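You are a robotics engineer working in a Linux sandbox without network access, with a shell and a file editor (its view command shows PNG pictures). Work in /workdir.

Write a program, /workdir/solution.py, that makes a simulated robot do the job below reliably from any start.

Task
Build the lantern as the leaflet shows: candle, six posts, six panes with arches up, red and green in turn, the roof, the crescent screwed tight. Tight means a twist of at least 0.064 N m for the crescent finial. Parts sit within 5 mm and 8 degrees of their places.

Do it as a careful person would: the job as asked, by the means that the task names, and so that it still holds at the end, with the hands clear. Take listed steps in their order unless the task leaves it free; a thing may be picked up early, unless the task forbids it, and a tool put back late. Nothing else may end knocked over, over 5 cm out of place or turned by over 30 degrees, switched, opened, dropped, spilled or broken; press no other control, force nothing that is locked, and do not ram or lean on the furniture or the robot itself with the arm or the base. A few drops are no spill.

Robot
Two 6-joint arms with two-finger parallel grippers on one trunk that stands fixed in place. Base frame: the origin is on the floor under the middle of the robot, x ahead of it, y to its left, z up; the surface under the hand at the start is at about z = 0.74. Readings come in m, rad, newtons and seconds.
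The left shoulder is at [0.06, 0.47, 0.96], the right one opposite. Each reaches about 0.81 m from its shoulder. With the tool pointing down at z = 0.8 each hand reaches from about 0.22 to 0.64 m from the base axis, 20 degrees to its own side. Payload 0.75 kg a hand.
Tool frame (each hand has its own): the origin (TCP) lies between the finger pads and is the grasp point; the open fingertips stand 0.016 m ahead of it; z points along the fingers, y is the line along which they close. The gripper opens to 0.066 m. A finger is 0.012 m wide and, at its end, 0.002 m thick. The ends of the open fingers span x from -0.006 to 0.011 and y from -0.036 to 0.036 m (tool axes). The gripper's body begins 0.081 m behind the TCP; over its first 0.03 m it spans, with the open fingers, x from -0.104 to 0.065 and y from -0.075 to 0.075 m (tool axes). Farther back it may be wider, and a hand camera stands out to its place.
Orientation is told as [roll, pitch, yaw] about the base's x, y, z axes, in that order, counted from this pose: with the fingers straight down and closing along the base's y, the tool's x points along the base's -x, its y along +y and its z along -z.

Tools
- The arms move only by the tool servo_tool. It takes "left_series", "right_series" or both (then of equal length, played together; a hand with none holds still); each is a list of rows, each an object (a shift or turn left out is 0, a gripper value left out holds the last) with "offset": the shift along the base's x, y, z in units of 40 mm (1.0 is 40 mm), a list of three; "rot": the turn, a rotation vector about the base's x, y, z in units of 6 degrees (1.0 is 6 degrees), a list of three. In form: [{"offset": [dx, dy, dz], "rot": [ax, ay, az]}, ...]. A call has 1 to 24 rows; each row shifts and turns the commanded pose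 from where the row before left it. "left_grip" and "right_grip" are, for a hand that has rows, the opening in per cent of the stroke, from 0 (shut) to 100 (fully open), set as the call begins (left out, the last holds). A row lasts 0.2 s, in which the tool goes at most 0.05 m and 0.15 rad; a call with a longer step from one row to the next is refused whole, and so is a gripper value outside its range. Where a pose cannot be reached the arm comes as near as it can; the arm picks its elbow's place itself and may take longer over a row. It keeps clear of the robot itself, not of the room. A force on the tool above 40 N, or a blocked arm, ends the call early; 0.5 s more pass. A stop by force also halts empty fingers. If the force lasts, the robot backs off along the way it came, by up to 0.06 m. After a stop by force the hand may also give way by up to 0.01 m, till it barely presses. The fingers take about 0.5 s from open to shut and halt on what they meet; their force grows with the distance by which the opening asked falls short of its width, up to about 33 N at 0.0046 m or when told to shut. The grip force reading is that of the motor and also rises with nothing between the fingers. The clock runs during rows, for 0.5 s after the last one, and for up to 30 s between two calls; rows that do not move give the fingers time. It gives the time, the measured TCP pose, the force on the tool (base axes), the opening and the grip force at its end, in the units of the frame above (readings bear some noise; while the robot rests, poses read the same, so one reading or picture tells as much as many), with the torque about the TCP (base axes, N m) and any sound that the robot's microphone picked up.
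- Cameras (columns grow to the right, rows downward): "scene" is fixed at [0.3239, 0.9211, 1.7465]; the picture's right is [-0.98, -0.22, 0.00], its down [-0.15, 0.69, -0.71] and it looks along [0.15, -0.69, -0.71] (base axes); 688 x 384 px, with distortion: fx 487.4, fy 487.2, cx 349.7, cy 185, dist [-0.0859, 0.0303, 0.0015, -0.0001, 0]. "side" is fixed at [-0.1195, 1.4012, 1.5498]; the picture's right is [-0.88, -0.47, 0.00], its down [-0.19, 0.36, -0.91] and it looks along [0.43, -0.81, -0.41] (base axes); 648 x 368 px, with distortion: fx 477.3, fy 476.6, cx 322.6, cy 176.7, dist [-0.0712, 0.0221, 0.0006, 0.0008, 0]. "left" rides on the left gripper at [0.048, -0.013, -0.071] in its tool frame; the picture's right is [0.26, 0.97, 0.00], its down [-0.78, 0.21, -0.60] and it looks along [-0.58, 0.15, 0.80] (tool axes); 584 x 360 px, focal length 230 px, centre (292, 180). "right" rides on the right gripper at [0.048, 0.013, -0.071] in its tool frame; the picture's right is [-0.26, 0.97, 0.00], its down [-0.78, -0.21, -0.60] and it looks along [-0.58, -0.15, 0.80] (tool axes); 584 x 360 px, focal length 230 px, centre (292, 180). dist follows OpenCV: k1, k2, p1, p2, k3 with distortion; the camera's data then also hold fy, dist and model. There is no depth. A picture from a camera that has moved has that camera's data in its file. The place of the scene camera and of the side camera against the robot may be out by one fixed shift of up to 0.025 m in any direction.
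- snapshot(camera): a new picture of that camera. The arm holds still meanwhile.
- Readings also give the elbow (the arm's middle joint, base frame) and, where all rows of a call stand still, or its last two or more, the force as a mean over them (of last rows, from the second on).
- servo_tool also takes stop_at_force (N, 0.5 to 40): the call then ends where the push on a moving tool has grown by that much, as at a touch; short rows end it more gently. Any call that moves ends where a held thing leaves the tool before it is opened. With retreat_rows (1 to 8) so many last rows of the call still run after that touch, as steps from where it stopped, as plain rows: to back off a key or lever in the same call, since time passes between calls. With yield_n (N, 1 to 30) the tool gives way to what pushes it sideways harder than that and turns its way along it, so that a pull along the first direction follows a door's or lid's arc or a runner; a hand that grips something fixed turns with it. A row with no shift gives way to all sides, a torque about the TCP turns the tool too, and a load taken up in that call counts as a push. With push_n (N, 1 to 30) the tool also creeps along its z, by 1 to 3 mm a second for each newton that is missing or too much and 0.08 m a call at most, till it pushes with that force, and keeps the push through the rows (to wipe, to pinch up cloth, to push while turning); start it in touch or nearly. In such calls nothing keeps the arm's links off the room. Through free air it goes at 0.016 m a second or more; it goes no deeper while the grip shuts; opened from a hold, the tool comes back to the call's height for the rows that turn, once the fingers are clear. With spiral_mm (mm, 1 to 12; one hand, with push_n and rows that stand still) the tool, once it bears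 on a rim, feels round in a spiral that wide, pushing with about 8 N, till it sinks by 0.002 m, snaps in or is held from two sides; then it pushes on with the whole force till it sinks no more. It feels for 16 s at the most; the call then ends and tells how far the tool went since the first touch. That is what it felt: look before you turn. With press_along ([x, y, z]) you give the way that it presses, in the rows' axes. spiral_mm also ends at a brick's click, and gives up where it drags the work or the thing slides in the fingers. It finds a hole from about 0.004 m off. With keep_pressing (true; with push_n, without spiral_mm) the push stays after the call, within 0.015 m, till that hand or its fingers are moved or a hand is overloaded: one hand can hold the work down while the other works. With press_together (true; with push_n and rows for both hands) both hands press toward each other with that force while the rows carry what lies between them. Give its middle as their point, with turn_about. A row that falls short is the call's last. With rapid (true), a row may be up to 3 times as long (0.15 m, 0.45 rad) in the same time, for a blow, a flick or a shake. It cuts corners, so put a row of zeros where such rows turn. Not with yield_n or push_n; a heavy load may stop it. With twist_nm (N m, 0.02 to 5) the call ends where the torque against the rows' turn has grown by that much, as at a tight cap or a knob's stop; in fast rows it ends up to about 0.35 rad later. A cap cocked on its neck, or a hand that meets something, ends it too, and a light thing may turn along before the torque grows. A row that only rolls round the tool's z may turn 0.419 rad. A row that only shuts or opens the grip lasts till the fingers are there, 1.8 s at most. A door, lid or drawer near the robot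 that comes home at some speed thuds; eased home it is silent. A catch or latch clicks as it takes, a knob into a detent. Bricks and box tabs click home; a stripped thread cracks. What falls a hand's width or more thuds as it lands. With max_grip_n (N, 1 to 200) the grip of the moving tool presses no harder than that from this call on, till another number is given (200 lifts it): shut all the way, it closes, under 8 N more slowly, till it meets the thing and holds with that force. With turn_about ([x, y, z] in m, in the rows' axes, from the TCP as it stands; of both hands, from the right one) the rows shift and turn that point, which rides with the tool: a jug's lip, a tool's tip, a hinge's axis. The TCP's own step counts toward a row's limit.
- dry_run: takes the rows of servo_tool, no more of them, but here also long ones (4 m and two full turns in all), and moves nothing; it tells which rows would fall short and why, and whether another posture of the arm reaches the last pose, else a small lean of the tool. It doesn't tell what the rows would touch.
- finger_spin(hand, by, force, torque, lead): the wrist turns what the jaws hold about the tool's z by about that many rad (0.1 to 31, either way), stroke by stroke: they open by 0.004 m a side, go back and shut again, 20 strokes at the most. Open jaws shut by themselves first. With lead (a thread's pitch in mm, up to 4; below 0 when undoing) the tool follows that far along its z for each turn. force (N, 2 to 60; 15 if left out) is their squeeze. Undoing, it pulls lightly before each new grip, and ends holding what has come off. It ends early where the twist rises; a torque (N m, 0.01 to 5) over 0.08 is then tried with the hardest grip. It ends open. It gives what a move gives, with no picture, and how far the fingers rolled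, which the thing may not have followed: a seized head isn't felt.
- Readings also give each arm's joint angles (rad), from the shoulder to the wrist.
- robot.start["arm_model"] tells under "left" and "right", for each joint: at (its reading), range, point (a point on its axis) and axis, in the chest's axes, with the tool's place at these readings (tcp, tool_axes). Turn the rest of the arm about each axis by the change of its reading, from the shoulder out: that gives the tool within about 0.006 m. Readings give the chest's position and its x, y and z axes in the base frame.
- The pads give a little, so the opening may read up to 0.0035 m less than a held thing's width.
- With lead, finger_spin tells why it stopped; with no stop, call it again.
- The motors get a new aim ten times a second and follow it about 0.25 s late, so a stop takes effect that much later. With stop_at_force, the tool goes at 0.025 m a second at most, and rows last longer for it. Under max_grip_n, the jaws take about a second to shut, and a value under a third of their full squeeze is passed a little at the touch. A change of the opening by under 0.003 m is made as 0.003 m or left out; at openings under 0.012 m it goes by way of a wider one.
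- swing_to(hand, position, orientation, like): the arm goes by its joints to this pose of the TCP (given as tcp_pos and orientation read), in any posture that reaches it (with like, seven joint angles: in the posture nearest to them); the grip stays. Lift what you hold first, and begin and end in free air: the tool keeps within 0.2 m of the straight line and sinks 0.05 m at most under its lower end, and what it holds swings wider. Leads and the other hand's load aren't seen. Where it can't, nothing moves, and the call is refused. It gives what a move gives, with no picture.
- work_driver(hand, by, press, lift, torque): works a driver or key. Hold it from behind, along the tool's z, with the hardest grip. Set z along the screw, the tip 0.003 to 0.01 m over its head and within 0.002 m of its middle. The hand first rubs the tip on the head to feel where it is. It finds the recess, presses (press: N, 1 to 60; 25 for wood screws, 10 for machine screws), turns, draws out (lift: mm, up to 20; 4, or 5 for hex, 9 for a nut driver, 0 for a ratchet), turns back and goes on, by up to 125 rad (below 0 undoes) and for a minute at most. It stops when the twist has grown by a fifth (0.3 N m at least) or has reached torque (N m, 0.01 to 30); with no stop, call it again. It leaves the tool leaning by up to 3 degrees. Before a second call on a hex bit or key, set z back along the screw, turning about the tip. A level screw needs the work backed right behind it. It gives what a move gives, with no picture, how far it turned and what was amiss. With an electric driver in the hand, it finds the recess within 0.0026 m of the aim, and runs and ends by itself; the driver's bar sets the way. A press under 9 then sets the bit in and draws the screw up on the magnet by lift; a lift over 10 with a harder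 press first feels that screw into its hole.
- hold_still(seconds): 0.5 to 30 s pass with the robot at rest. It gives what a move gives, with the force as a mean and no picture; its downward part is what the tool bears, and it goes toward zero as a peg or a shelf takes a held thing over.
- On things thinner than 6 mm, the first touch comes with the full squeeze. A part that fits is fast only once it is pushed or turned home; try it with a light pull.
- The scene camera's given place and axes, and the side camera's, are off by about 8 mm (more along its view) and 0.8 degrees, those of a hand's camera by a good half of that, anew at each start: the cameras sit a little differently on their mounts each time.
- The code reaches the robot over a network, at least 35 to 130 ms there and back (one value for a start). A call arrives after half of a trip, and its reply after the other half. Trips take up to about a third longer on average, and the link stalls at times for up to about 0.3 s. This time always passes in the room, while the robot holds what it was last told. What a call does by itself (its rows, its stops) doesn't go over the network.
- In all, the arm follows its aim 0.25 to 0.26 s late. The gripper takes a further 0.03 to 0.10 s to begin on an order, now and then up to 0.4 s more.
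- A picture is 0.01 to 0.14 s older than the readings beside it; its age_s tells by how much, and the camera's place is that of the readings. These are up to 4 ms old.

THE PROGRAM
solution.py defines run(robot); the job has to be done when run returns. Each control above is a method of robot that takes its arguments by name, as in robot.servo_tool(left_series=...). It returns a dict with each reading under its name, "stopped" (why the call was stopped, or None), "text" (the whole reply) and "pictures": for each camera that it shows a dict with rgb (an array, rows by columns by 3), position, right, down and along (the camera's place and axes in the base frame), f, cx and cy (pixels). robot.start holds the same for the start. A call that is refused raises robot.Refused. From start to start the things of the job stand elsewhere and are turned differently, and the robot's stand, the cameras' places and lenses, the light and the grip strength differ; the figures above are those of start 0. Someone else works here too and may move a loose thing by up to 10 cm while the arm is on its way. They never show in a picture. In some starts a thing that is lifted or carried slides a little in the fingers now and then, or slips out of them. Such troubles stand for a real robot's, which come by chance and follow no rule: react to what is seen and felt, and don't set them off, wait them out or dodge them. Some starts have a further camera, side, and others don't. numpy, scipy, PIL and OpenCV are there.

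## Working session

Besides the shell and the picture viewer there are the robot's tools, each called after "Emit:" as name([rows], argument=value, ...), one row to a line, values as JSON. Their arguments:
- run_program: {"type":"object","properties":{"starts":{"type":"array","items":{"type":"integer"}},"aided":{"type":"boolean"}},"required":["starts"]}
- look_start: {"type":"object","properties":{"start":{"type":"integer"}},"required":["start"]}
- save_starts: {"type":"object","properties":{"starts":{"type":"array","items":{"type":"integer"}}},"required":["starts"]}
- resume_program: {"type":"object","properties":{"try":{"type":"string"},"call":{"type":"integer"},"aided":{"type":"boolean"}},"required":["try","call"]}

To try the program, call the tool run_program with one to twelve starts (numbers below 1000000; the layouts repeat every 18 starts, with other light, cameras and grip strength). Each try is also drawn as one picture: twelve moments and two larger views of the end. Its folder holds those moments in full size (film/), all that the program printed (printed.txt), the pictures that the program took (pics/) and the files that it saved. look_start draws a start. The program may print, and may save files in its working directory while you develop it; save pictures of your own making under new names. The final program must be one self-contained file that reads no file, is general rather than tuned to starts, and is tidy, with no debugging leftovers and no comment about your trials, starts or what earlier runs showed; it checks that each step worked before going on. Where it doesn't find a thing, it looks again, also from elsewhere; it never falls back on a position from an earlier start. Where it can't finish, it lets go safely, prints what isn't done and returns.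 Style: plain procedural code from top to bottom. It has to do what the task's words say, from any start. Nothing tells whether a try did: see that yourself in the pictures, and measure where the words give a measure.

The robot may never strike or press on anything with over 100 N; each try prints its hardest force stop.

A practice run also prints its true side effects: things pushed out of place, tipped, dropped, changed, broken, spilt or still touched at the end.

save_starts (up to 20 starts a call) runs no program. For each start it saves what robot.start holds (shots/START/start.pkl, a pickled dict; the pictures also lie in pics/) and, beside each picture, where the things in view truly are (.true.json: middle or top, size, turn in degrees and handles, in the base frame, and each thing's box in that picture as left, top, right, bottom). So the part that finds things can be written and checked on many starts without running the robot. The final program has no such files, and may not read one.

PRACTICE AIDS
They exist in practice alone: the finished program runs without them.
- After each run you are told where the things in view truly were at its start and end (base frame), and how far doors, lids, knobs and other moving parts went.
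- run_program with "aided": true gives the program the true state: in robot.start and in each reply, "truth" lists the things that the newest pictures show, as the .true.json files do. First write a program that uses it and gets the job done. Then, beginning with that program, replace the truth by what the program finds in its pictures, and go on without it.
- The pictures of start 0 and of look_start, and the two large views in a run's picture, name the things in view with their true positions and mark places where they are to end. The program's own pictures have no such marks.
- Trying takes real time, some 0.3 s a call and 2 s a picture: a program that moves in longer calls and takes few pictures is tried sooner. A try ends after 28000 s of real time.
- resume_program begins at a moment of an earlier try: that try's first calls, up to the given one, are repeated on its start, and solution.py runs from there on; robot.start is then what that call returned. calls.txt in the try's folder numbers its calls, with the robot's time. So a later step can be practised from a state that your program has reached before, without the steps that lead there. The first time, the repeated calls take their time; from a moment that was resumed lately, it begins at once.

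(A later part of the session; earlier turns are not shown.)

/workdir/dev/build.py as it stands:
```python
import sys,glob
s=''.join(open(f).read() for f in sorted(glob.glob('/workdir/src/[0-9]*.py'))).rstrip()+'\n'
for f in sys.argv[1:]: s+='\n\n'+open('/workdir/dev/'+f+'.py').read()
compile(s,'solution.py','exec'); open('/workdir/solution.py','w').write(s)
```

```bash
cd /workdir; cat src/60_views.py src/62_search.py src/63_fallen.py
```

```text
# ---------------------------------------------------------------- choosing where to look from


def tool_axes(azimuth, lean, roll=0.0):
    """Fingers leaning from straight down toward an azimuth; unrolled, the camera is on their near side."""
    return turn(Z * azimuth) @ turn(-Y * lean) @ FINGERS_DOWN @ turn(Z * roll)


def viewpoint(hand, point, distance, axes, pixel=(0, -70)):
    """The tool's pose, of these axes, that puts a point at a pixel counted from the picture's centre."""
    mount = FRAMES[hand + " camera"].local
    ray = axes @ mount[:3, :3] @ unit(np.r_[pixel, LINK.lenses[hand].focal])
    return pose(point - distance * ray - axes @ mount[:3, 3], axes)


def view_error(hand, tool, name, around):
    """About how far off a thing would be fitted, were the open hand at this pose."""
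    shape, camera = shape_of(name), inverse(tool @ FRAMES[hand + " camera"].local)
    blockers = [(part, camera @ frame, margin) for part, frame, margin in [(fingers_shape(FULL_OPENING), tool, 0.002)] + around]
    slopes = visible_edges(LINK.lenses[hand], shape, camera @ where(name), blockers).slopes
    if len(slopes) < 25:
        return 0.01
    cov = np.linalg.inv(slopes.T @ slopes * min(1, 100 / len(slopes)) + np.diag(spread(0.002, 0.03) ** -2.0))
    arms = np.concatenate([np.broadcast_to(np.eye(3), (len(shape.vertices), 3, 3)),
                           np.cross(np.eye(3), shape.vertices[:, None]).transpose(0, 2, 1)], 2)
    return np.sqrt(np.einsum("nij,jk,nik", arms, cov, arms) / len(arms))


def best_view(hand, names, avoid=()):
    """The posture from which a free hand sees these things best, unlike those to avoid; None if there is none."""
    random, room, arm = BELIEF.random, surroundings(hand), ARMS[hand]
    point = apply(where(names[0]), shape_of(names[0]).centre)
    around = [scenery(hand, name) for name in names]
    options = []
    for index in range(400):
        axes = tool_axes(heading(point - SHOULDER[hand]) + random.normal(0, 0.7), random.uniform(-0.2, 1.0), random.normal(0, 0.9))
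        tool = viewpoint(hand, point, random.uniform(0.13, 0.3), axes, random.uniform((-90, -110), (90, -20)))
        tool = tool if index else where(hand)
        joints = joints_for(hand, tool)
        if (strain(joints) > 2 or any(np.abs(joints - old).max() < 0.5 for old in avoid)
                or arm_gap(hand, joints, FULL_OPENING, room) < 0.025):
            continue
        errors = [view_error(hand, tool, name, blockers) for name, blockers in zip(names, around)]
        if errors[0] < 0.01:
            effort = 0.06 * np.abs(joints - arm.joints).max() + 0.1 * bool(index)
            options.append((np.log(errors[0] + 0.5 * sum(errors[1:])) + effort, index, joints))
        if len(options) == 40:
            break
    return min(options)[2] if options else None


def view_along(way, point):
    """The free hand and its posture that see a spot on the mat from well above, as nearly as may be along a way."""
    random, options = BELIEF.random, []
    rooms = {hand: surroundings(hand, [OTHER[hand]]) for hand in HANDS if not held_by(hand)}
    for hand, _ in product(rooms, range(300)):
        axes = tool_axes(heading(point - SHOULDER[hand]) + random.normal(0, 0.8), random.uniform(-0.3, 0.8), random.uniform(-3, 3))
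        tool = viewpoint(hand, point, random.uniform(0.27, 0.33), axes)
        joints = joints_for(hand, tool)
        options.append((strain(joints) + 6 * length(unit(point - apply(tool, FRAMES[hand + " camera"].local[:3, 3])) - way), hand, joints))
    for cost, hand, joints in sorted(options, key=lambda option: option[0]):
        if cost < 8 and arm_gap(hand, joints, FULL_OPENING, rooms[hand]) > 0.025:
            return hand, joints
    raise NoPath("no hand gets to where it would see the spot")


def inspect(hand, *names, tries=2):
    """Looks at things with a free hand, from elsewhere till the first one shows; returns those that were seen."""
    used, seen = [], set()
    while tries and names[0] not in seen and len(used) < 5:
        used.append(best_view(hand, names, used))
        if used[-1] is None:
            break
        with suppress(NoPath):
            travel(hand, used[-1], FULL_OPENING if ARMS[hand].opening < 0.06 else None)
            seen.update(look(hand, *names[::-1]))
            tries -= 1
    return seen


def nearer_hand(name):
    """The free hand whose shoulder is nearer to a thing."""
    return min((hand for hand in HANDS if not held_by(hand)), key=lambda hand: length(where(name)[:3, 3] - SHOULDER[hand]))


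# ---------------------------------------------------------------- searching the mat
# Pictures are laid on a map of the table, in the mat's frame. Where none of them shows the
# blue mat, something stands on it; footprints are matched there and checked by a fit.

CELL = 0.003
CELLS = np.stack(np.meshgrid(np.arange(-0.3, 0.35, CELL), np.arange(-0.6, 0.65, CELL), [0.0], indexing="ij"), -1)[:, :, 0]
# Where a hand looks: x and y to its own side, distance, lean and roll.
OVERVIEWS = [(0.48, 0.05, 0.40, 0.3, 0), (0.50, 0.05, 0.38, 0.45, 1.3), (0.44, 0.1, 0.38, 0.4, 2.6),
             (0.44, 0.27, 0.42, 0.1, 0), (0.48, 0.12, 0.38, 0.45, -1.3), (0.56, 0.25, 0.40, 0.35, 0)]
MORE_OVERVIEWS = [(0.32, 0.02, 0.38, 0.1, 0.5), (0.58, 0.05, 0.38, 0.55, 0.6), (0.36, 0.2, 0.38, 0.3, 2.6),
                  (0.58, 0.2, 0.36, 0.6, 2.2), (0.5, 0.42, 0.4, 0.2, 0.8), (0.32, 0.38, 0.4, 0.0, -1.5)]
FLAT = spin(X, np.pi / 2)
UPRIGHT = np.eye(4)
# How a thing can rest on the mat, and how often it then looks the same in a full turn.
ATTITUDES = {"base": [(UPRIGHT, 6)], "roof": [(UPRIGHT, 6)], "post rack": [(UPRIGHT, 2)], "pane rack": [(UPRIGHT, 2)],
             "candle": [(UPRIGHT, 12), (FLAT, 1)], "crescent": [(UPRIGHT, 2), (spin(X, 1.868), 1)]}
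SUPPORTS = ("base", "post rack", "pane rack")
SURE_FIT = 0.6
PANES = [f"pane {index}" for index in range(6)]


def overview(hand, x, y, distance, lean, roll):
    point = np.array([x, y * SIDE[hand], where("mat")[2, 3]])
    return joints_for(hand, viewpoint(hand, point, distance, tool_axes(heading(point - SHOULDER[hand]), lean, roll * SIDE[hand])))


def tints_of(image):
    """How blue rather than red, and how green, each pixel is; shade changes that little."""
    red, green, blue = np.moveaxis(image, 2, 0)
    return np.dstack([blue - red, green - (blue + red) / 2]) / (blue + red + 0.3)[..., None]


def lay_out(shot):
    """Notes where a shot was taken from, and which cells it shows as mat (1) and as something else (-1)."""
    mount = FRAMES[shot.camera].local
    shot.mat = inverse(tool_at(shot.hand, shot.joints) @ mount) @ where("mat")
    shot.fingers = [(fingers_shape(FULL_OPENING), inverse(mount), 0.002)]
    points = apply(shot.mat, CELLS)
    pixels = np.clip(project(shot, points), -1, 9999).astype(np.float32)
    colours = cv2.remap(cv2.GaussianBlur(shot.image, (0, 0), 0.8), pixels, None, cv2.INTER_LINEAR)
    tints, shown = tints_of(colours), in_picture(shot, points, 2)
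    shown[shown] = unhidden(points[shown], shot.fingers)
    of_mat = np.median(tints[shown & (tints[..., 0] >= np.percentile(tints[shown, 0], 88))], axis=0)
    shot.cells = np.where(length(tints - of_mat) < 0.024, 1, -1 * (colours[..., :2].max(2) > 0.3)) * shown
    return shot


def cell_of(points):
    """Map coordinates as OpenCV draws them: column, then row."""
    return np.round((points - CELLS[0, 0])[..., 1::-1] / CELL).astype(np.int32)


def footprint(points, size):
    return cv2.fillConvexPoly(np.zeros(size, np.uint8), cv2.convexHull(points), 1)


def floor_map(shots):
    """1 where something unknown stands on the mat, -1 on the bare mat, and 0 where nothing is to be found."""
    cells = np.array([shot.cells for shot in shots])
    bare = cv2.morphologyEx(((cells == 1).sum(0) > 0.25 * (cells == -1).sum(0)).astype(np.uint8), cv2.MORPH_OPEN, np.ones((3, 3)))
    _, labels, sizes, _ = cv2.connectedComponentsWithStats(bare)
    bare = (labels > 0) & (sizes[labels, 4] > 0.1 * sizes[1:, 4].max(initial=0))
    if not bare.any():
        return np.zeros(bare.shape, np.float32), None
    outline = cv2.boxPoints(cv2.minAreaRect(np.argwhere(bare)[:, ::-1].astype(np.float32)))
    floor = np.where(bare, -1, (cells == -1).any(0)) * footprint(outline.astype(np.int32), bare.shape)
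    for name in things():
        if FRAMES[name].parent == "mat":
            floor[footprint(cell_of(apply(FRAMES[name].local, shape_of(name).vertices)), bare.shape) > 0] = -0.3
    return floor.astype(np.float32), CELLS[0, 0, :2] + CELL * outline[:, ::-1]


def within_mat(points):
    """How far inside the mat's outline points lie, in the mat's frame."""
    outline = BELIEF.mat_outline
    inward = unit(np.roll(outline, -2, axis=0) - np.roll(outline, -1, axis=0))
    return (points[..., :2] @ inward.T - (outline * inward).sum(1)).min(-1)


def resting(shape, axes, place=(0, 0, 0)):
    """The pose of a shape that rests on the mat with these axes, its middle over a place."""
    middle = axes[:3, :3] @ shape.centre
    return pose((place[0] - middle[0], place[1] - middle[1], -(shape.vertices @ axes[2, :3]).min()), axes[:3, :3])


def candidates(shape, attitude, symmetry, floor):
    """The poses on the mat at which a shape's footprint suits the map best: a few turns at each of a few places."""
    found, reach, period = [], int(shape.radius / CELL) + 6, 2 * np.pi / symmetry
    for yaw in np.linspace(0, period, 1 + int(period * max(shape.radius / 0.012, 3)), endpoint=False):
        rest = resting(shape, spin(Z, yaw) @ attitude)
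        inside = np.zeros((2 * reach + 1,) * 2, np.uint8)
        for _, vertices in shape.solids:
            inside |= footprint(np.round(apply(rest, vertices)[:, 1::-1] / CELL).astype(np.int32) + reach, inside.shape)
        rim = cv2.dilate(inside, np.ones((11, 11))) - cv2.dilate(inside, np.ones((3, 3)))
        scores = cv2.filter2D(floor, -1, inside / inside.sum() - 0.7 * rim / rim.sum(), borderType=cv2.BORDER_CONSTANT)
        peaks = (scores == cv2.dilate(scores, np.ones((9, 9)))) & (scores > 0.3)
        found += [(score, place, rest) for score, place in zip(scores[peaks], CELLS[peaks])]
    chosen, turns = [], 10 if shape.radius < 0.04 else 3
    for _, place, rest in sorted(found, key=lambda option: -option[0]):
        if len(chosen) < 4 * turns and sum(length(place - old) < 0.03 for old, _ in chosen) < turns:
            chosen.append((place, rest))
    return [pose(place) @ rest for place, rest in chosen]


def try_place(name, place, shots, sigmas):
    """Fits a thing near a pose on the mat, in the shots that show it best: the merit, and the best shot and fit."""
    shape, views = shape_of(name), []
    root = adjoint(inverse(place) @ pose(apply(place, shape.centre))) * sigmas
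    for shot in shots:
        blockers = shot.fingers + [(other, shot.mat @ local, 0.001) for other, local in load_of("mat")]
        points = apply(shot.mat @ place, shape.cloud[::1 + len(shape.cloud) // 60])
        share = unhidden(points[in_picture(shot, points)], blockers).sum() / len(points)
        if share > 0.6 and length(points.mean(0)) < 0.35 + 4 * shape.radius:
            riders = [(rider, shot.mat @ place @ local, 0.002) for rider, local in load_of(name)]
            views.append((share ** 2 / length(points.mean(0)), shot, blockers + riders))
    fits = [(shot, fit_shape(shot, shape, shot.mat @ place, root @ root.T, blockers))
            for _, shot, blockers in sorted(views, key=lambda view: -view[0])[:2]]
    return (np.mean([merit(fit) for _, fit in fits]), *max(fits, key=lambda option: merit(option[1]))) if fits else (0, None, None)


def detect(name, shots, loose=1):
    """Fits a thing that is not on the map yet: the best merit, and the poses in its shot's camera and on the mat."""
    shape, floor, best = shape_of(name), floor_map(shots)[0], (0, None, None)
    sigmas = spread((0.006, 0.006, 0.002 * loose), (0.007 * loose, 0.007 * loose, 0.005 / shape.radius))
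    for attitude, symmetry in ATTITUDES[FRAMES[name].kind]:
        for place in candidates(shape, spin(Z, heading(where(name)[:3, 0]) - np.pi / symmetry) @ attitude, symmetry, floor):
            worth, shot, fit = try_place(name, place, shots, sigmas)
            if worth > best[0]:
                found, eye = inverse(shot.mat) @ fit.seen, inverse(shot.mat)[:3, 3]
                rest = resting(shape, spin(Z, heading((found @ inverse(attitude))[:3, 0])) @ attitude)
                ray = apply(found, shape.centre) - eye
                best = (worth, fit.seen, resting(shape, rest, eye + ray * (apply(rest, shape.centre)[2] - eye[2]) / ray[2]))
    note("detect", name, best[0])
    return best


def put_on_mat(name, place, size):
    put(name, "mat", place, spread(0.0002, 0.002 if place[2, 2] > 0.99 else 0.02))
    slacken(name, size)


def redness(name, shots):
    """How much redder than green a pane's faces look."""
    colours = [np.zeros((0, 3))]
    for shot in shots:
        seen = shot.mat @ relate(name, "mat")[0]
        points = apply(seen, np.array([[x, 0, z] for x in (-0.012, 0.012) for z in (0.03, 0.04, 0.05, 0.08, 0.1)]))
        others = [(shape_of(other), shot.mat @ relate(other, "mat")[0], 0.004) for other in things() if other != name]
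        clear = in_picture(shot, points) & unhidden(points, shot.fingers + others)
        if clear.any() and abs(seen[:3, 1] @ unit(points[0])) > 0.3:
            colours.append(sample(shot.image, project(shot, points[clear])[None])[0])
    colours = np.vstack(colours)
    return np.median(colours[:, 0] - colours[:, 1]) if len(colours) else 0.0


def take_overview(hand, view):
    travel(hand, overview(hand, *view), FULL_OPENING)
    return take_shot(hand)


def sight_base(shot):
    """Looks for the base all over a shot whose arm is not yet known to be true; tells whether it is there."""
    frame = FRAMES["base"]
    parent, frame.parent = frame.parent, None
    worth, seen, place = detect("base", [lay_out(shot)], loose=5)
    frame.parent = parent
    if worth < SURE_FIT:
        return False
    if parent is None:
        put_on_mat("base", place, 0.02)
    expected = relate("base", shot.camera)[0]
    seen = max((seen @ same for same in SAME_LOOK["base"]), key=lambda option: np.trace(option[:3, :3].T @ expected[:3, :3]))
    assume("base", shot.camera, seen, spread(0.003, 0.02))
    return True


def calibrate(hand):
    """Learns an arm's errors from the base and its own fingers, as seen in all overviews; returns those shots."""
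    shots, sightings = [], 0
    for index, view in enumerate(OVERVIEWS + MORE_OVERVIEWS):
        if index >= len(OVERVIEWS) and sightings >= 3:
            break
        shots.append(take_overview(hand, view))
        if index % 3 == 0:
            see(shots[-1], hand)
        if sightings or sight_base(shots[-1]):
            sightings += see(shots[-1], "base")
    park(hand)
    if not sightings:
        raise Trouble(f"the {hand} hand's camera does not find the base")
    return shots


def search(name, shots=()):
    """Finds a thing anywhere on the mat: in these shots, or else in new ones from more and more places."""
    kind, last, shots = FRAMES[name].kind, where(name)[:3, 3], list(shots)
    attach(name, None)
    hands = sorted((hand for hand in HANDS if not held_by(hand)), key=lambda hand: length(last - SHOULDER[hand]))
    rounds = [(hand, views[first:first + 3]) for views in (OVERVIEWS, MORE_OVERVIEWS) for hand in hands for first in (0, 3)]
    for hand, views in [(None, [])] * bool(shots) + rounds:
        shots += [lay_out(take_overview(hand, view)) for view in views]
        worth, _, place = detect(name, shots)
        if worth > SURE_FIT:
            put_on_mat(name, place, 0.003)
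            return
    raise Trouble(f"the {kind} is nowhere to be seen")


def add_things():
    """Gives each thing a frame; where those on the mat lie is not known yet."""
    for name in ("base", "roof", "post rack", "pane rack", "candle", "crescent"):
        add_frame(name, None, np.eye(4), np.zeros(6), name)
    for index, pane in enumerate(PANES):
        add_frame(f"post {index}", "post rack", POST_PLACES[index], spread((0.0005, 0.0005, 0.0002), (0.025, 0.025, 0.02)), "post")
        add_frame(pane, "pane rack", PANE_PLACES[index], spread((0.0007, 0.0005, 0.0002), (0.03, 0.005, 0.02)), "green pane")


def survey():
    """Looks over the mat with both hands and finds all things."""
    for hand in HANDS:
        swing(hand, PARKED[hand])
    shots = [shot for hand in HANDS for shot in calibrate(hand)]
    shots = [lay_out(shot) for shot in shots]
    BELIEF.mat_outline = floor_map(shots)[1]
    for name in ("roof", "post rack", "pane rack"):
        search(name, shots)
    for rank, pane in enumerate(sorted(PANES, key=lambda pane: redness(pane, shots))):
        FRAMES[pane].kind = "green pane" if rank < 3 else "red pane"
    for name in ("candle", "crescent"):
        search(name, shots)
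    learn_tints(shots)


# ---------------------------------------------------------------- finding what has fallen
# A fallen thing may lie any way. Each pixel tells whether its tint suits that thing better than
# what should be there; the poses that cover such pixels in all shots are then checked by fits.

COLOURS = ["table", "mat", *CONTRAST]
TINT_STEP, TINT_BINS = 0.0125, 100
MAT_THICKNESS = 0.012


def tint_bins(shot):
    bins = np.clip(tints_of(cv2.GaussianBlur(shot.image, (0, 0), 0.6)) / TINT_STEP + TINT_BINS / 2, 0, TINT_BINS - 1).astype(int)
    return bins[..., 0], bins[..., 1]


def expected_colours(shot):
    """For each pixel of a shot, the number of the colour that the known things put there."""
    edge = np.linspace(BELIEF.mat_outline, np.roll(BELIEF.mat_outline, 1, axis=0), 40).reshape(-1, 2)
    patches = [("mat", apply(shot.mat, np.c_[edge, 0 * edge[:, 0]]))]
    parts = [(shape, shot.mat @ local) for shape, local in load_of("mat")]
    parts.sort(key=lambda part: (part[0].centre[2] > 0.02, -length(apply(part[1], part[0].centre))))
    patches += [(shape.colour, apply(frame, vertices)) for shape, frame, *_ in parts + shot.fingers for _, vertices in shape.solids]
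    colours = np.zeros(shot.size[::-1], np.uint8)
    for colour, points in patches:
        pixels = np.round(np.clip(project(shot, points), -30000, 30000)).astype(np.int32)
        cv2.fillConvexPoly(colours, cv2.convexHull(pixels), COLOURS.index(colour))
    return colours


def learn_tints(shots):
    """Notes how often each colour shows in each tint, for each hand's camera."""
    for hand in HANDS:
        counts = np.zeros((len(COLOURS), TINT_BINS, TINT_BINS))
        for shot in shots:
            np.add.at(counts, (expected_colours(shot), *tint_bins(shot)), shot.hand == hand)
        BELIEF.tints[hand] = np.array([cv2.GaussianBlur(count, (0, 0), 1) / max(count.sum(), 1) for count in counts])


def evidence(shot, colour):
    """For each pixel, from -1 to 1, how much it speaks for a thing of a colour; known things may also hide that."""
    tints, expected, bins = BELIEF.tints[shot.hand] + 1e-4, expected_colours(shot), tint_bins(shot)
    odds = np.log(tints[COLOURS.index(colour)][bins] / tints[(expected, *bins)]) / 2
    lowest = np.select([expected <= COLOURS.index("mat"), expected == COLOURS.index("black")], [-1, 0], -0.4)
    return np.pad(cv2.GaussianBlur(np.clip(odds, lowest, 1), (0, 0), 1), 1)


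def evidence_at(points, views):
    """The evidence of each view at some points in the mat's frame."""
    cells = [np.clip(project(shot, apply(shot.mat, points)) + 1.5, 0, shot.size + 1).astype(int) for shot, _ in views]
    return np.array([picture[cell[..., 1], cell[..., 0]] for cell, (_, picture) in zip(cells, views)])


def probes_of(shape):
    """Points just under a shape's skin, and as many just outside it, from its middle."""
    points = BELIEF.random.uniform(shape.cloud.min(0) - 0.008, shape.cloud.max(0) + 0.008, (6000, 3))
    depths = (shape.planes[..., :3] @ points.T + shape.planes[..., 3:]).max(1).min(0)
    return np.vstack([points[(low < depths) & (depths < high)][:70] for low, high in ((-0.004, 0), (0.004, 0.008))]) - shape.centre


def pose_scores(probes, middles, axes, views):
    """How well poses cover the evidence and no more than that, lie low, and keep above mat and table."""
    points = probes @ axes.transpose(0, 2, 1) + middles[:, None]
    inside, outside = np.split(evidence_at(points, views), 2, -1)
    body = np.split(points, 2, 1)[0]
    sunk = np.maximum(np.where(within_mat(body) > 0, 0, -MAT_THICKNESS) - body[..., 2], 0).max(1)
    return inside.mean((0, 2)) - 0.7 * np.maximum(outside, 0).mean((0, 2)) - middles[:, 2] - 30 * sunk


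def likely_poses(shape, probes, views, freedom):
    """Climbs from many random poses, turned from upright round the free axes; returns the best that differ."""
    random = BELIEF.random
    spots = random.uniform((*BELIEF.mat_outline.min(0) - 0.03, 0), (*BELIEF.mat_outline.max(0) + 0.03, 0.08), (300000, 3))
    spots = spots[within_mat(spots) > -0.03]
    middles = spots[np.argsort(-evidence_at(spots, views).mean(0) + 0.15 * random.normal(size=len(spots)))[:800]]
    axes = Rotation.from_rotvec(random.normal(0, 3, middles.shape) * freedom).as_matrix()
    scores = np.full(len(middles), -np.inf)
    for index, size in enumerate(np.geomspace(0.03, 0.003, 240)):
        shifts, turns = random.normal(size=(2, *middles.shape)) * size * random.uniform(0, 1, (len(middles), 1))
        new_middles, new_axes = middles + shifts / 2, Rotation.from_rotvec(turns * freedom / shape.radius).as_matrix() @ axes
        new_scores = pose_scores(probes, new_middles, new_axes, views)
        better = new_scores > scores
        middles[better], axes[better], scores[better] = new_middles[better], new_axes[better], new_scores[better]
        if index in (50, 100):
            kept = np.argsort(-scores)[:len(scores) // 2]
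            middles, axes, scores = middles[kept], axes[kept], scores[kept]
    ends, chosen = np.c_[middles, shape.radius * axes[:, :, 2]], []
    for index in np.argsort(-scores):
        if len(chosen) < 3 * sum(freedom) and (length(ends[chosen] - ends[index]) > 0.015).all():
            chosen.append(index)
    return [pose(middles[index], axes[index]) @ pose(-shape.centre) for index in chosen]


def fit_in_all(shape, place, shots):
    """Fits a shape near a pose on the mat to all shots at once; returns how well it then suits each, and the pose."""
    root = adjoint(pose(shape.centre)) * spread(1, 1 / shape.radius)
    views = [(shot, shot.fingers + [(other, shot.mat @ local, 0.001) for other, local in load_of("mat")]) for shot in shots]
    for size, reach in ((0.08 * shape.radius, 16), (0.003, 10), (0.0015, 5)):
        found = [(edges.slopes, *edge_peaks(shot, edges, reach)) for shot, blockers in views
                 if len((edges := visible_edges(shot, shape, shot.mat @ place, blockers)).slopes) >= 12]
        if found:
            place = place @ from_step(search_step(*map(np.vstack, zip(*found)), root @ root.T * size ** 2, reach))
    fits = [fit_shape(shot, shape, shot.mat @ place, root @ root.T * 0.0006 ** 2, blockers) for shot, blockers in views]
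    return np.concatenate([np.zeros(40)] + [fit.trust for fit in fits if fit]).mean(), place


def detect_fallen(name, shots):
    """Fits a thing that may lie any way: the best merit, and its pose on the mat."""
    shape = shape_of(name)
    views, probes = [(shot, evidence(shot, shape.colour)) for shot in shots], probes_of(shape)
    end_over_end = pose(shape.cloud.mean(0)) @ spin(X, np.pi) @ pose(-shape.cloud.mean(0))
    places = [place for freedom in (Z, X + Y + Z) for place in likely_poses(shape, probes, views, freedom)]
    for _ in range(3):
        merits, places = map(np.array, zip(*(fit_in_all(shape, place, shots) for place in places)))
        scores = pose_scores(probes, places[:, :3, :3] @ shape.centre + places[:, :3, 3], places[:, :3, :3], views)
        order = np.argsort(-merits - 0.4 * np.maximum(scores, -0.3))
        best = merits[order[0]], places[order[0]]
        note("fallen", name, merits[order[:4]], scores[order[:4]])
        places = [place @ turned for place in places[order[:3]] for turned in (UPRIGHT, end_over_end)]
    return best


def shot_along(way, point):
    """A picture of a spot on the mat, set right by the large things in it."""
    hand, joints = view_along(way, point)
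    if not held_by(OTHER[hand]):
        park(OTHER[hand])
    travel(hand, joints, FULL_OPENING)
    shot = take_shot(hand)
    for name in things():
        if FRAMES[name].parent == "mat" and shape_of(name).radius > 0.08:
            see(shot, name)
    return lay_out(shot)


def search_part(name):
    """Finds a part however it lies: in pictures from all round where it was last, and then farther afield."""
    kind, last, shots = FRAMES[name].kind, apply(relate(name, "mat")[0], shape_of(name).centre), []
    attach(name, None)
    for index in range(20):
        way = turn(Z * 2.4 * index) @ X
        spot = np.clip((last + 0.1 * (index // 5) * way)[:2], BELIEF.mat_outline.min(0) + 0.04, BELIEF.mat_outline.max(0) - 0.04)
        with suppress(NoPath):
            shots.append(shot_along(unit(0.6 * way - Z), apply(where("mat"), np.r_[spot, 0.01])))
        if index % 5 == 4 and shots:
            worth, place = detect_fallen(name, shots)
            if worth > (GOOD_FIT + SURE_FIT) / 2:
                side_up = spin(Z, heading(place[2]) if kind in ("post", "candle") else 0)
                put(name, "mat", place @ side_up, np.zeros(6))
                loosen(name, spread(0.0015, 0.0015 / shape_of(name).radius), pose(shape_of(name).centre))
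                note("found", name, mm(apply(where(name), shape_of(name).centre)), where(name)[:3, 2])
                return
    raise Trouble(f"the {kind} is nowhere to be seen")


def find(name):
    """Takes a close look at a thing that should stand still; if it is not there, searches for it."""
    for size in (0.001, 0.006, None, None):
        loose = name
        while FRAMES[loose].parent not in ("mat", None):
            loose = FRAMES[loose].parent
        if size is not None and FRAMES[loose].parent is not None:
            slacken(name, size)
        elif loose in SUPPORTS:
            search(loose)
        else:
            search_part(loose)
        seen = inspect(nearer_hand(name), name, *with_support(name)[:-1])
        if name in seen:
            return
        if loose in seen and size != 0.001:
            attach(name, None)
    raise Trouble(f"the {FRAMES[name].kind} cannot be seen well")
```

```bash
cd /workdir; cp -r src tmp/src_ctx_d0; python3 dev/build.py hooks dropper e20
```

```text
(no output)
```

Emit:
run_program(starts=[237,238,239,240,241,242,243,244], aided=true)

```text
start 237: the program ran to its end; ended at 2959 s after 927 calls; force stops 0; side effects: lantern post4 on the floor; picture: runs/046_start237/film.png
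truly, at the start (base frame, m): lantern base middle [0.483, -0.008, 0.768], turned -91.0 degrees; battery candle middle [0.309, 0.048, 0.785], turned 37.0 degrees; brass post middle [0.312, 0.284, 0.817], turned -91.0 degrees; red pane middle [0.339, -0.203, 0.816], turned -91.0 degrees; brass post middle [0.311, 0.224, 0.817], turned -91.0 degrees; green pane middle [0.414, -0.204, 0.816], turned -91.0 degrees; brass post middle [0.31, 0.164, 0.817], turned -91.0 degrees; red pane middle [0.489, -0.205, 0.816], turned -91.0 degrees; brass post middle [0.372, 0.284, 0.817], turned -91.0 degrees; green pane middle [0.338, -0.288, 0.816], turned -91.0 degrees; brass post middle [0.371, 0.224, 0.817], turned -91.0 degrees; red pane middle [0.413, -0.289, 0.816], turned -91.0 degrees; brass post middle [0.37, 0.164, 0.817], turned -91.0 degrees; green pane middle [0.488, -0.29, 0.816], turned -91.0 degrees; lantern roof middle [0.544, 0.173, 0.796], turned -180.0 degrees; crescent finial middle [0.412, -0.135, 0.761], turned 14.0 degrees
truly, at the end (base frame, m): lantern base middle [0.337, 0.024, 0.768], turned -72.0 degrees; battery candle middle [0.338, 0.024, 0.798], turned 54.0 degrees; brass post middle [0.383, 0.074, 0.821], turned -102.0 degrees; red pane middle [0.339, -0.203, 0.816], turned -91.0 degrees; brass post middle [0.292, -0.027, 0.821], turned -132.0 degrees; green pane middle [0.414, -0.204, 0.816], turned -91.0 degrees; brass post middle [0.404, 0.009, 0.821], turned -35.0 degrees; red pane middle [0.489, -0.205, 0.816], turned -91.0 degrees; brass post middle [0.271, 0.038, 0.821], turned -130.0 degrees; green pane middle [0.338, -0.288, 0.816], turned -91.0 degrees; brass post middle [0.453, -0.289, 0.006], turned 115.0 degrees; red pane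 middle [0.413, -0.289, 0.816], turned -91.0 degrees; brass post middle [0.358, -0.041, 0.821], turned -162.0 degrees; green pane middle [0.488, -0.29, 0.816], turned -91.0 degrees; lantern roof middle [0.544, 0.173, 0.796], turned -180.0 degrees; crescent finial middle [0.412, -0.135, 0.761], turned 14.0 degrees
{('post', 2): 14, ('pane', 0): 8, 'crescent': 15}
The lantern is not finished: the post is nowhere to be seen. Not built in: roof, crescent, pane 0, pane 1, pane 2, pane 3, post 4, pane 4, pane 5.

start 238: the program ran to its end; ended at 4233 s after 1269 calls; force stops 0; side effects: none; picture: runs/046_start238/film.png
truly, at the start (base frame, m): lantern base middle [0.551, 0.004, 0.768], turned 154.0 degrees; battery candle middle [0.382, 0.102, 0.785], turned 132.0 degrees; brass post middle [0.335, 0.327, 0.817], turned -90.0 degrees; red pane middle [0.367, -0.16, 0.816], turned -90.0 degrees; brass post middle [0.335, 0.267, 0.817], turned -90.0 degrees; green pane middle [0.442, -0.16, 0.816], turned -90.0 degrees; brass post middle [0.334, 0.207, 0.817], turned -90.0 degrees; red pane middle [0.517, -0.16, 0.816], turned -90.0 degrees; brass post middle [0.395, 0.327, 0.817], turned -90.0 degrees; green pane middle [0.367, -0.245, 0.816], turned -90.0 degrees; brass post middle [0.395, 0.267, 0.817], turned -90.0 degrees; red pane middle [0.442, -0.245, 0.816], turned -90.0 degrees; brass post middle [0.394, 0.207, 0.817], turned -90.0 degrees; green pane middle [0.517, -0.245, 0.816], turned -90.0 degrees; lantern roof middle [0.537, 0.334, 0.796], turned -78.0 degrees; crescent finial middle [0.353, -0.07, 0.761], turned -177.0 degrees
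truly, at the end (base frame, m): lantern base middle [0.376, 0.067, 0.768], turned 169.0 degrees; battery candle middle [0.376, 0.067, 0.798], turned 90.0 degrees; brass post middle [0.309, 0.08, 0.821], turned -162.0 degrees; red pane middle [0.367, -0.16, 0.816], turned -90.0 degrees; brass post middle [0.331, 0.016, 0.821], turned -99.0 degrees; green pane middle [0.442, -0.16, 0.816], turned -90.0 degrees; brass post middle [0.443, 0.054, 0.821], turned -100.0 degrees; red pane middle [0.517, -0.16, 0.816], turned -90.0 degrees; brass post middle [0.42, 0.118, 0.821], turned -99.0 degrees; green pane middle [0.367, -0.245, 0.816], turned -90.0 degrees; brass post middle [0.216, 0.009, 0.052], turned -125.0 degrees; red pane middle [0.442, -0.245, 0.816], turned -90.0 degrees; brass post middle [0.398, 0.003, 0.821], turned -131.0 degrees; green pane middle [0.517, -0.245, 0.816], turned -90.0 degrees; lantern roof middle [0.536, 0.334, 0.796], turned -78.0 degrees; crescent finial middle [0.352, -0.07, 0.761], turned -177.0 degrees
{('post', 2): 12, ('pane', 5): 9, ('roof', 0): 7}
The lantern is not finished: the post is nowhere to be seen. Not built in: roof, crescent, pane 0, pane 1, pane 2, pane 3, post 4, pane 4, pane 5.

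start 239: the program ran to its end; ended at 1927 s after 1291 calls; force stops 0; side effects: none; picture: runs/046_start239/film.png
truly, at the start (base frame, m): lantern base middle [0.528, 0.005, 0.768], turned -177.0 degrees; battery candle middle [0.381, 0.125, 0.785], turned 152.0 degrees; brass post middle [0.345, 0.34, 0.817], turned -90.0 degrees; red pane middle [0.378, -0.148, 0.816], turned -90.0 degrees; brass post middle [0.345, 0.28, 0.817], turned -90.0 degrees; green pane middle [0.453, -0.148, 0.816], turned -90.0 degrees; brass post middle [0.345, 0.22, 0.817], turned -90.0 degrees; red pane middle [0.528, -0.147, 0.816], turned -90.0 degrees; brass post middle [0.405, 0.34, 0.817], turned -90.0 degrees; green pane middle [0.378, -0.233, 0.816], turned -90.0 degrees; brass post middle [0.405, 0.28, 0.817], turned -90.0 degrees; red pane middle [0.453, -0.233, 0.816], turned -90.0 degrees; brass post middle [0.405, 0.22, 0.817], turned -90.0 degrees; green pane middle [0.528, -0.232, 0.816], turned -90.0 degrees; lantern roof middle [0.547, 0.25, 0.796], turned 97.0 degrees; crescent finial middle [0.351, -0.035, 0.761], turned 48.0 degrees
truly, at the end (base frame, m): lantern base middle [0.385, 0.093, 0.768], turned 177.0 degrees; battery candle middle [0.385, 0.093, 0.797], turned 31.0 degrees; brass post middle [0.354, 0.153, 0.821], turned -128.0 degrees; red pane middle [0.336, 0.124, 0.82], turned -122.0 degrees; brass post middle [0.422, 0.15, 0.821], turned -94.0 degrees; green pane middle [0.435, 0.061, 0.82], turned -123.0 degrees; brass post middle [0.453, 0.09, 0.821], turned -88.0 degrees; red pane middle [0.383, 0.034, 0.82], turned 177.0 degrees; brass post middle [0.317, 0.096, 0.821], turned -128.0 degrees; green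 pane middle [0.388, 0.152, 0.82], turned -3.0 degrees; brass post middle [0.349, 0.036, 0.821], turned -124.0 degrees; red pane middle [0.435, 0.119, 0.82], turned -63.0 degrees; brass post middle [0.416, 0.033, 0.822], turned -120.0 degrees; green pane middle [0.335, 0.067, 0.82], turned 117.0 degrees; lantern roof middle [0.385, 0.094, 0.911], turned 57.0 degrees; crescent finial middle [0.385, 0.094, 0.972], turned 151.0 degrees
{('post', 0): 14, ('pane', 1): 9, 'crescent': 9}
The lantern is built.

start 240: the program ran to its end; ended at 1512 s after 1056 calls; force stops 0; side effects: none; picture: runs/046_start240/film.png
truly, at the start (base frame, m): lantern base middle [0.546, 0.03, 0.768], turned 41.0 degrees; battery candle middle [0.318, 0.094, 0.785], turned -89.0 degrees; brass post middle [0.345, 0.322, 0.817], turned -90.0 degrees; red pane middle [0.38, -0.165, 0.816], turned -90.0 degrees; brass post middle [0.345, 0.262, 0.817], turned -90.0 degrees; green pane middle [0.455, -0.165, 0.816], turned -90.0 degrees; brass post middle [0.345, 0.202, 0.817], turned -90.0 degrees; red pane middle [0.53, -0.164, 0.816], turned -90.0 degrees; brass post middle [0.405, 0.323, 0.817], turned -90.0 degrees; green pane middle [0.38, -0.25, 0.816], turned -90.0 degrees; brass post middle [0.405, 0.263, 0.817], turned -90.0 degrees; red pane middle [0.455, -0.25, 0.816], turned -90.0 degrees; brass post middle [0.405, 0.203, 0.817], turned -90.0 degrees; green pane middle [0.53, -0.249, 0.816], turned -90.0 degrees; lantern roof middle [0.574, 0.325, 0.796], turned -179.0 degrees; crescent finial middle [0.595, -0.136, 0.761], turned -57.0 degrees
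truly, at the end (base frame, m): lantern base middle [0.384, 0.063, 0.768], turned 56.0 degrees; battery candle middle [0.384, 0.063, 0.797], turned 155.0 degrees; brass post middle [0.354, 0.125, 0.821], turned -112.0 degrees; red pane middle [0.335, 0.096, 0.82], turned 56.0 degrees; brass post middle [0.422, 0.12, 0.821], turned -84.0 degrees; green pane middle [0.432, 0.03, 0.82], turned -124.0 degrees; brass post middle [0.451, 0.058, 0.821], turned -89.0 degrees; red pane middle [0.379, 0.005, 0.82], turned 176.0 degrees; brass post middle [0.316, 0.068, 0.822], turned -122.0 degrees; green pane middle [0.332, 0.039, 0.82], turned 116.0 degrees; brass post middle [0.345, 0.007, 0.821], turned -123.0 degrees; red pane middle [0.437, 0.088, 0.82], turned -64.0 degrees; brass post middle [0.413, 0.002, 0.821], turned -124.0 degrees; green pane middle [0.389, 0.122, 0.82], turned -4.0 degrees; lantern roof middle [0.384, 0.063, 0.911], turned 176.0 degrees; crescent finial middle [0.384, 0.063, 0.972], turned -29.0 degrees
{('post', 3): 14, ('pane', 0): 10, ('ndle', 0): 11}
The lantern is built.

start 241: the program ran to its end; ended at 1656 s after 1110 calls; force stops 0; side effects: none; picture: runs/046_start241/film.png
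truly, at the start (base frame, m): lantern base middle [0.472, -0.009, 0.768], turned -90.0 degrees; battery candle middle [0.278, 0.038, 0.785], turned -101.0 degrees; brass post middle [0.297, 0.28, 0.817], turned -90.0 degrees; red pane middle [0.33, -0.207, 0.816], turned -90.0 degrees; brass post middle [0.297, 0.22, 0.817], turned -90.0 degrees; green pane middle [0.405, -0.207, 0.816], turned -90.0 degrees; brass post middle [0.297, 0.16, 0.817], turned -90.0 degrees; red pane middle [0.48, -0.207, 0.816], turned -90.0 degrees; brass post middle [0.357, 0.28, 0.817], turned -90.0 degrees; green pane middle [0.33, -0.292, 0.816], turned -90.0 degrees; brass post middle [0.357, 0.22, 0.817], turned -90.0 degrees; red pane middle [0.405, -0.292, 0.816], turned -90.0 degrees; brass post middle [0.357, 0.16, 0.817], turned -90.0 degrees; green pane middle [0.48, -0.292, 0.816], turned -90.0 degrees; lantern roof middle [0.533, 0.205, 0.796], turned 100.0 degrees; crescent finial middle [0.339, -0.109, 0.761], turned -47.0 degrees
truly, at the end (base frame, m): lantern base middle [0.32, 0.032, 0.768], turned -59.0 degrees; battery candle middle [0.32, 0.032, 0.797], turned -130.0 degrees; brass post middle [0.353, 0.092, 0.821], turned -111.0 degrees; red pane middle [0.269, 0.061, 0.82], turned -119.0 degrees; brass post middle [0.252, 0.03, 0.821], turned -88.0 degrees; green pane middle [0.372, 0.004, 0.82], turned -119.0 degrees; brass post middle [0.288, -0.028, 0.821], turned -64.0 degrees; red pane middle [0.323, -0.027, 0.82], turned -178.0 degrees; brass post middle [0.285, 0.09, 0.821], turned -119.0 degrees; green pane middle [0.32, 0.091, 0.82], turned 1.0 degrees; brass post middle [0.388, 0.034, 0.821], turned -116.0 degrees; red pane middle [0.371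, 0.062, 0.82], turned -59.0 degrees; brass post middle [0.356, -0.026, 0.821], turned -58.0 degrees; green pane middle [0.27, 0.002, 0.82], turned -58.0 degrees; lantern roof middle [0.321, 0.031, 0.911], turned 61.0 degrees; crescent finial middle [0.321, 0.031, 0.972], turned 143.0 degrees
{('post', 1): 11, ('pane', 2): 8, 'crescent': 7}
The lantern is built.

start 242: the program ran to its end; ended at 1837 s after 1210 calls; force stops 0; side effects: none; picture: runs/046_start242/film.png
truly, at the start (base frame, m): lantern base middle [0.537, 0.007, 0.768], turned 47.0 degrees; battery candle middle [0.384, 0.357, 0.785], turned -16.0 degrees; brass post middle [0.336, 0.296, 0.817], turned -89.0 degrees; red pane middle [0.374, -0.191, 0.816], turned -89.0 degrees; brass post middle [0.337, 0.236, 0.817], turned -89.0 degrees; green pane middle [0.449, -0.19, 0.816], turned -89.0 degrees; brass post middle [0.337, 0.176, 0.817], turned -89.0 degrees; red pane middle [0.524, -0.189, 0.816], turned -89.0 degrees; brass post middle [0.396, 0.297, 0.817], turned -89.0 degrees; green pane middle [0.375, -0.276, 0.816], turned -89.0 degrees; brass post middle [0.397, 0.237, 0.817], turned -89.0 degrees; red pane middle [0.45, -0.275, 0.816], turned -89.0 degrees; brass post middle [0.397, 0.177, 0.817], turned -89.0 degrees; green pane middle [0.525, -0.274, 0.816], turned -89.0 degrees; lantern roof middle [0.564, 0.326, 0.796], turned 19.0 degrees; crescent finial middle [0.586, -0.22, 0.761], turned 178.0 degrees
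truly, at the end (base frame, m): lantern base middle [0.364, 0.04, 0.768], turned 54.0 degrees; battery candle middle [0.364, 0.039, 0.798], turned 113.0 degrees; brass post middle [0.297, 0.047, 0.822], turned -124.0 degrees; red pane middle [0.317, 0.074, 0.82], turned -126.0 degrees; brass post middle [0.325, -0.015, 0.822], turned -119.0 degrees; green pane middle [0.412, 0.005, 0.82], turned -126.0 degrees; brass post middle [0.432, 0.033, 0.821], turned -36.0 degrees; red pane middle [0.358, -0.019, 0.82], turned 173.0 degrees; brass post middle [0.337, 0.1, 0.822], turned -112.0 degrees; green pane middle [0.371, 0.098, 0.82], turned -6.0 degrees; brass post middle [0.404, 0.095, 0.821], turned -120.0 degrees; red pane middle [0.418, 0.064, 0.82], turned -66.0 degrees; brass post middle [0.392, -0.022, 0.822], turned -94.0 degrees; green pane middle [0.31, 0.016, 0.82], turned 114.0 degrees; lantern roof middle [0.367, 0.039, 0.911], turned -6.0 degrees; crescent finial middle [0.367, 0.039, 0.972], turned -33.0 degrees
{('post', 0): 13, ('pane', 5): 10, ('roof', 0): 10}
The lantern is built.

start 243: the program ran to its end; ended at 1400 s after 795 calls; force stops 0; side effects: none; picture: runs/046_start243/film.png
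truly, at the start (base frame, m): lantern base middle [0.475, 0.027, 0.768], turned -90.0 degrees; battery candle middle [0.361, 0.122, 0.785], turned -178.0 degrees; brass post middle [0.302, 0.318, 0.817], turned -90.0 degrees; red pane middle [0.332, -0.17, 0.816], turned -90.0 degrees; brass post middle [0.302, 0.258, 0.817], turned -90.0 degrees; green pane middle [0.407, -0.17, 0.816], turned -90.0 degrees; brass post middle [0.301, 0.198, 0.817], turned -90.0 degrees; red pane middle [0.482, -0.171, 0.816], turned -90.0 degrees; brass post middle [0.362, 0.318, 0.817], turned -90.0 degrees; green pane middle [0.331, -0.255, 0.816], turned -90.0 degrees; brass post middle [0.362, 0.258, 0.817], turned -90.0 degrees; red pane middle [0.406, -0.255, 0.816], turned -90.0 degrees; brass post middle [0.361, 0.198, 0.817], turned -90.0 degrees; green pane middle [0.481, -0.256, 0.816], turned -90.0 degrees; lantern roof middle [0.481, 0.287, 0.796], turned -180.0 degrees; crescent finial middle [0.401, -0.098, 0.761], turned -168.0 degrees
truly, at the end (base frame, m): lantern base middle [0.347, 0.055, 0.768], turned -90.0 degrees; battery candle middle [0.347, 0.055, 0.797], turned 92.0 degrees; brass post middle [0.289, 0.089, 0.821], turned -119.0 degrees; red pane middle [0.288, 0.055, 0.82], turned -90.0 degrees; brass post middle [0.288, 0.021, 0.821], turned -119.0 degrees; green pane middle [0.319, 0.106, 0.82], turned 30.0 degrees; brass post middle [0.347, -0.013, 0.821], turned -90.0 degrees; red pane middle [0.376, 0.004, 0.82], turned -150.0 degrees; brass post middle [0.347, 0.123, 0.821], turned -119.0 degrees; green pane middle [0.406, 0.055, 0.82], turned 90.0 degrees; brass post middle [0.406, 0.089, 0.821], turned -120.0 degrees; red pane middle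 [0.376, 0.107, 0.82], turned -30.0 degrees; brass post middle [0.406, 0.021, 0.821], turned -90.0 degrees; green pane middle [0.318, 0.004, 0.82], turned -30.0 degrees; lantern roof middle [0.347, 0.056, 0.911], turned 150.0 degrees; crescent finial middle [0.308, -0.049, 0.779], turned 52.0 degrees
{('post', 2): 15, ('pane', 5): 12, 'crescent': 15}
The lantern is not finished: no grip on the crescent is within reach. Not built in: crescent.

start 244: the program ran to its end; ended at 1534 s after 1043 calls; force stops 0; side effects: none; picture: runs/046_start244/film.png
truly, at the start (base frame, m): lantern base middle [0.49, 0.054, 0.768], turned 165.0 degrees; battery candle middle [0.273, 0.184, 0.785], turned -42.0 degrees; brass post middle [0.303, 0.385, 0.817], turned -91.0 degrees; red pane middle [0.332, -0.103, 0.816], turned -91.0 degrees; brass post middle [0.303, 0.325, 0.817], turned -91.0 degrees; green pane middle [0.407, -0.104, 0.816], turned -91.0 degrees; brass post middle [0.302, 0.265, 0.817], turned -91.0 degrees; red pane middle [0.482, -0.105, 0.816], turned -91.0 degrees; brass post middle [0.363, 0.384, 0.817], turned -91.0 degrees; green pane middle [0.331, -0.188, 0.816], turned -91.0 degrees; brass post middle [0.363, 0.324, 0.817], turned -91.0 degrees; red pane middle [0.406, -0.189, 0.816], turned -91.0 degrees; brass post middle [0.362, 0.264, 0.817], turned -91.0 degrees; green pane middle [0.481, -0.19, 0.816], turned -91.0 degrees; lantern roof middle [0.548, 0.42, 0.796], turned 17.0 degrees; crescent finial middle [0.32, 0.035, 0.779], turned -91.0 degrees
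truly, at the end (base frame, m): lantern base middle [0.355, 0.066, 0.768], turned 166.0 degrees; battery candle middle [0.355, 0.066, 0.797], turned -179.0 degrees; brass post middle [0.337, 0.132, 0.821], turned -104.0 degrees; red pane middle [0.411, 0.083, 0.82], turned -74.0 degrees; brass post middle [0.402, 0.115, 0.822], turned -105.0 degrees; green pane middle [0.396, 0.027, 0.82], turned -134.0 degrees; brass post middle [0.421, 0.049, 0.822], turned -102.0 degrees; red pane middle [0.34, 0.01, 0.82], turned 166.0 degrees; brass post middle [0.289, 0.083, 0.821], turned -165.0 degrees; green pane middle [0.298, 0.051, 0.82], turned -74.0 degrees; brass post middle [0.307, 0.017, 0.821], turned -134.0 degrees; red pane middle [0.312, 0.107, 0.82], turned -134.0 degrees; brass post middle [0.373, 0.001, 0.822], turned -111.0 degrees; green pane middle [0.369, 0.124, 0.82], turned -15.0 degrees; lantern roof middle [0.353, 0.066, 0.911], turned -14.0 degrees; crescent finial middle [0.353, 0.066, 0.972], turned 151.0 degrees
{('post', 0): 15, ('pane', 2): 12, ('ndle', 0): 14}
The lantern is built.
```

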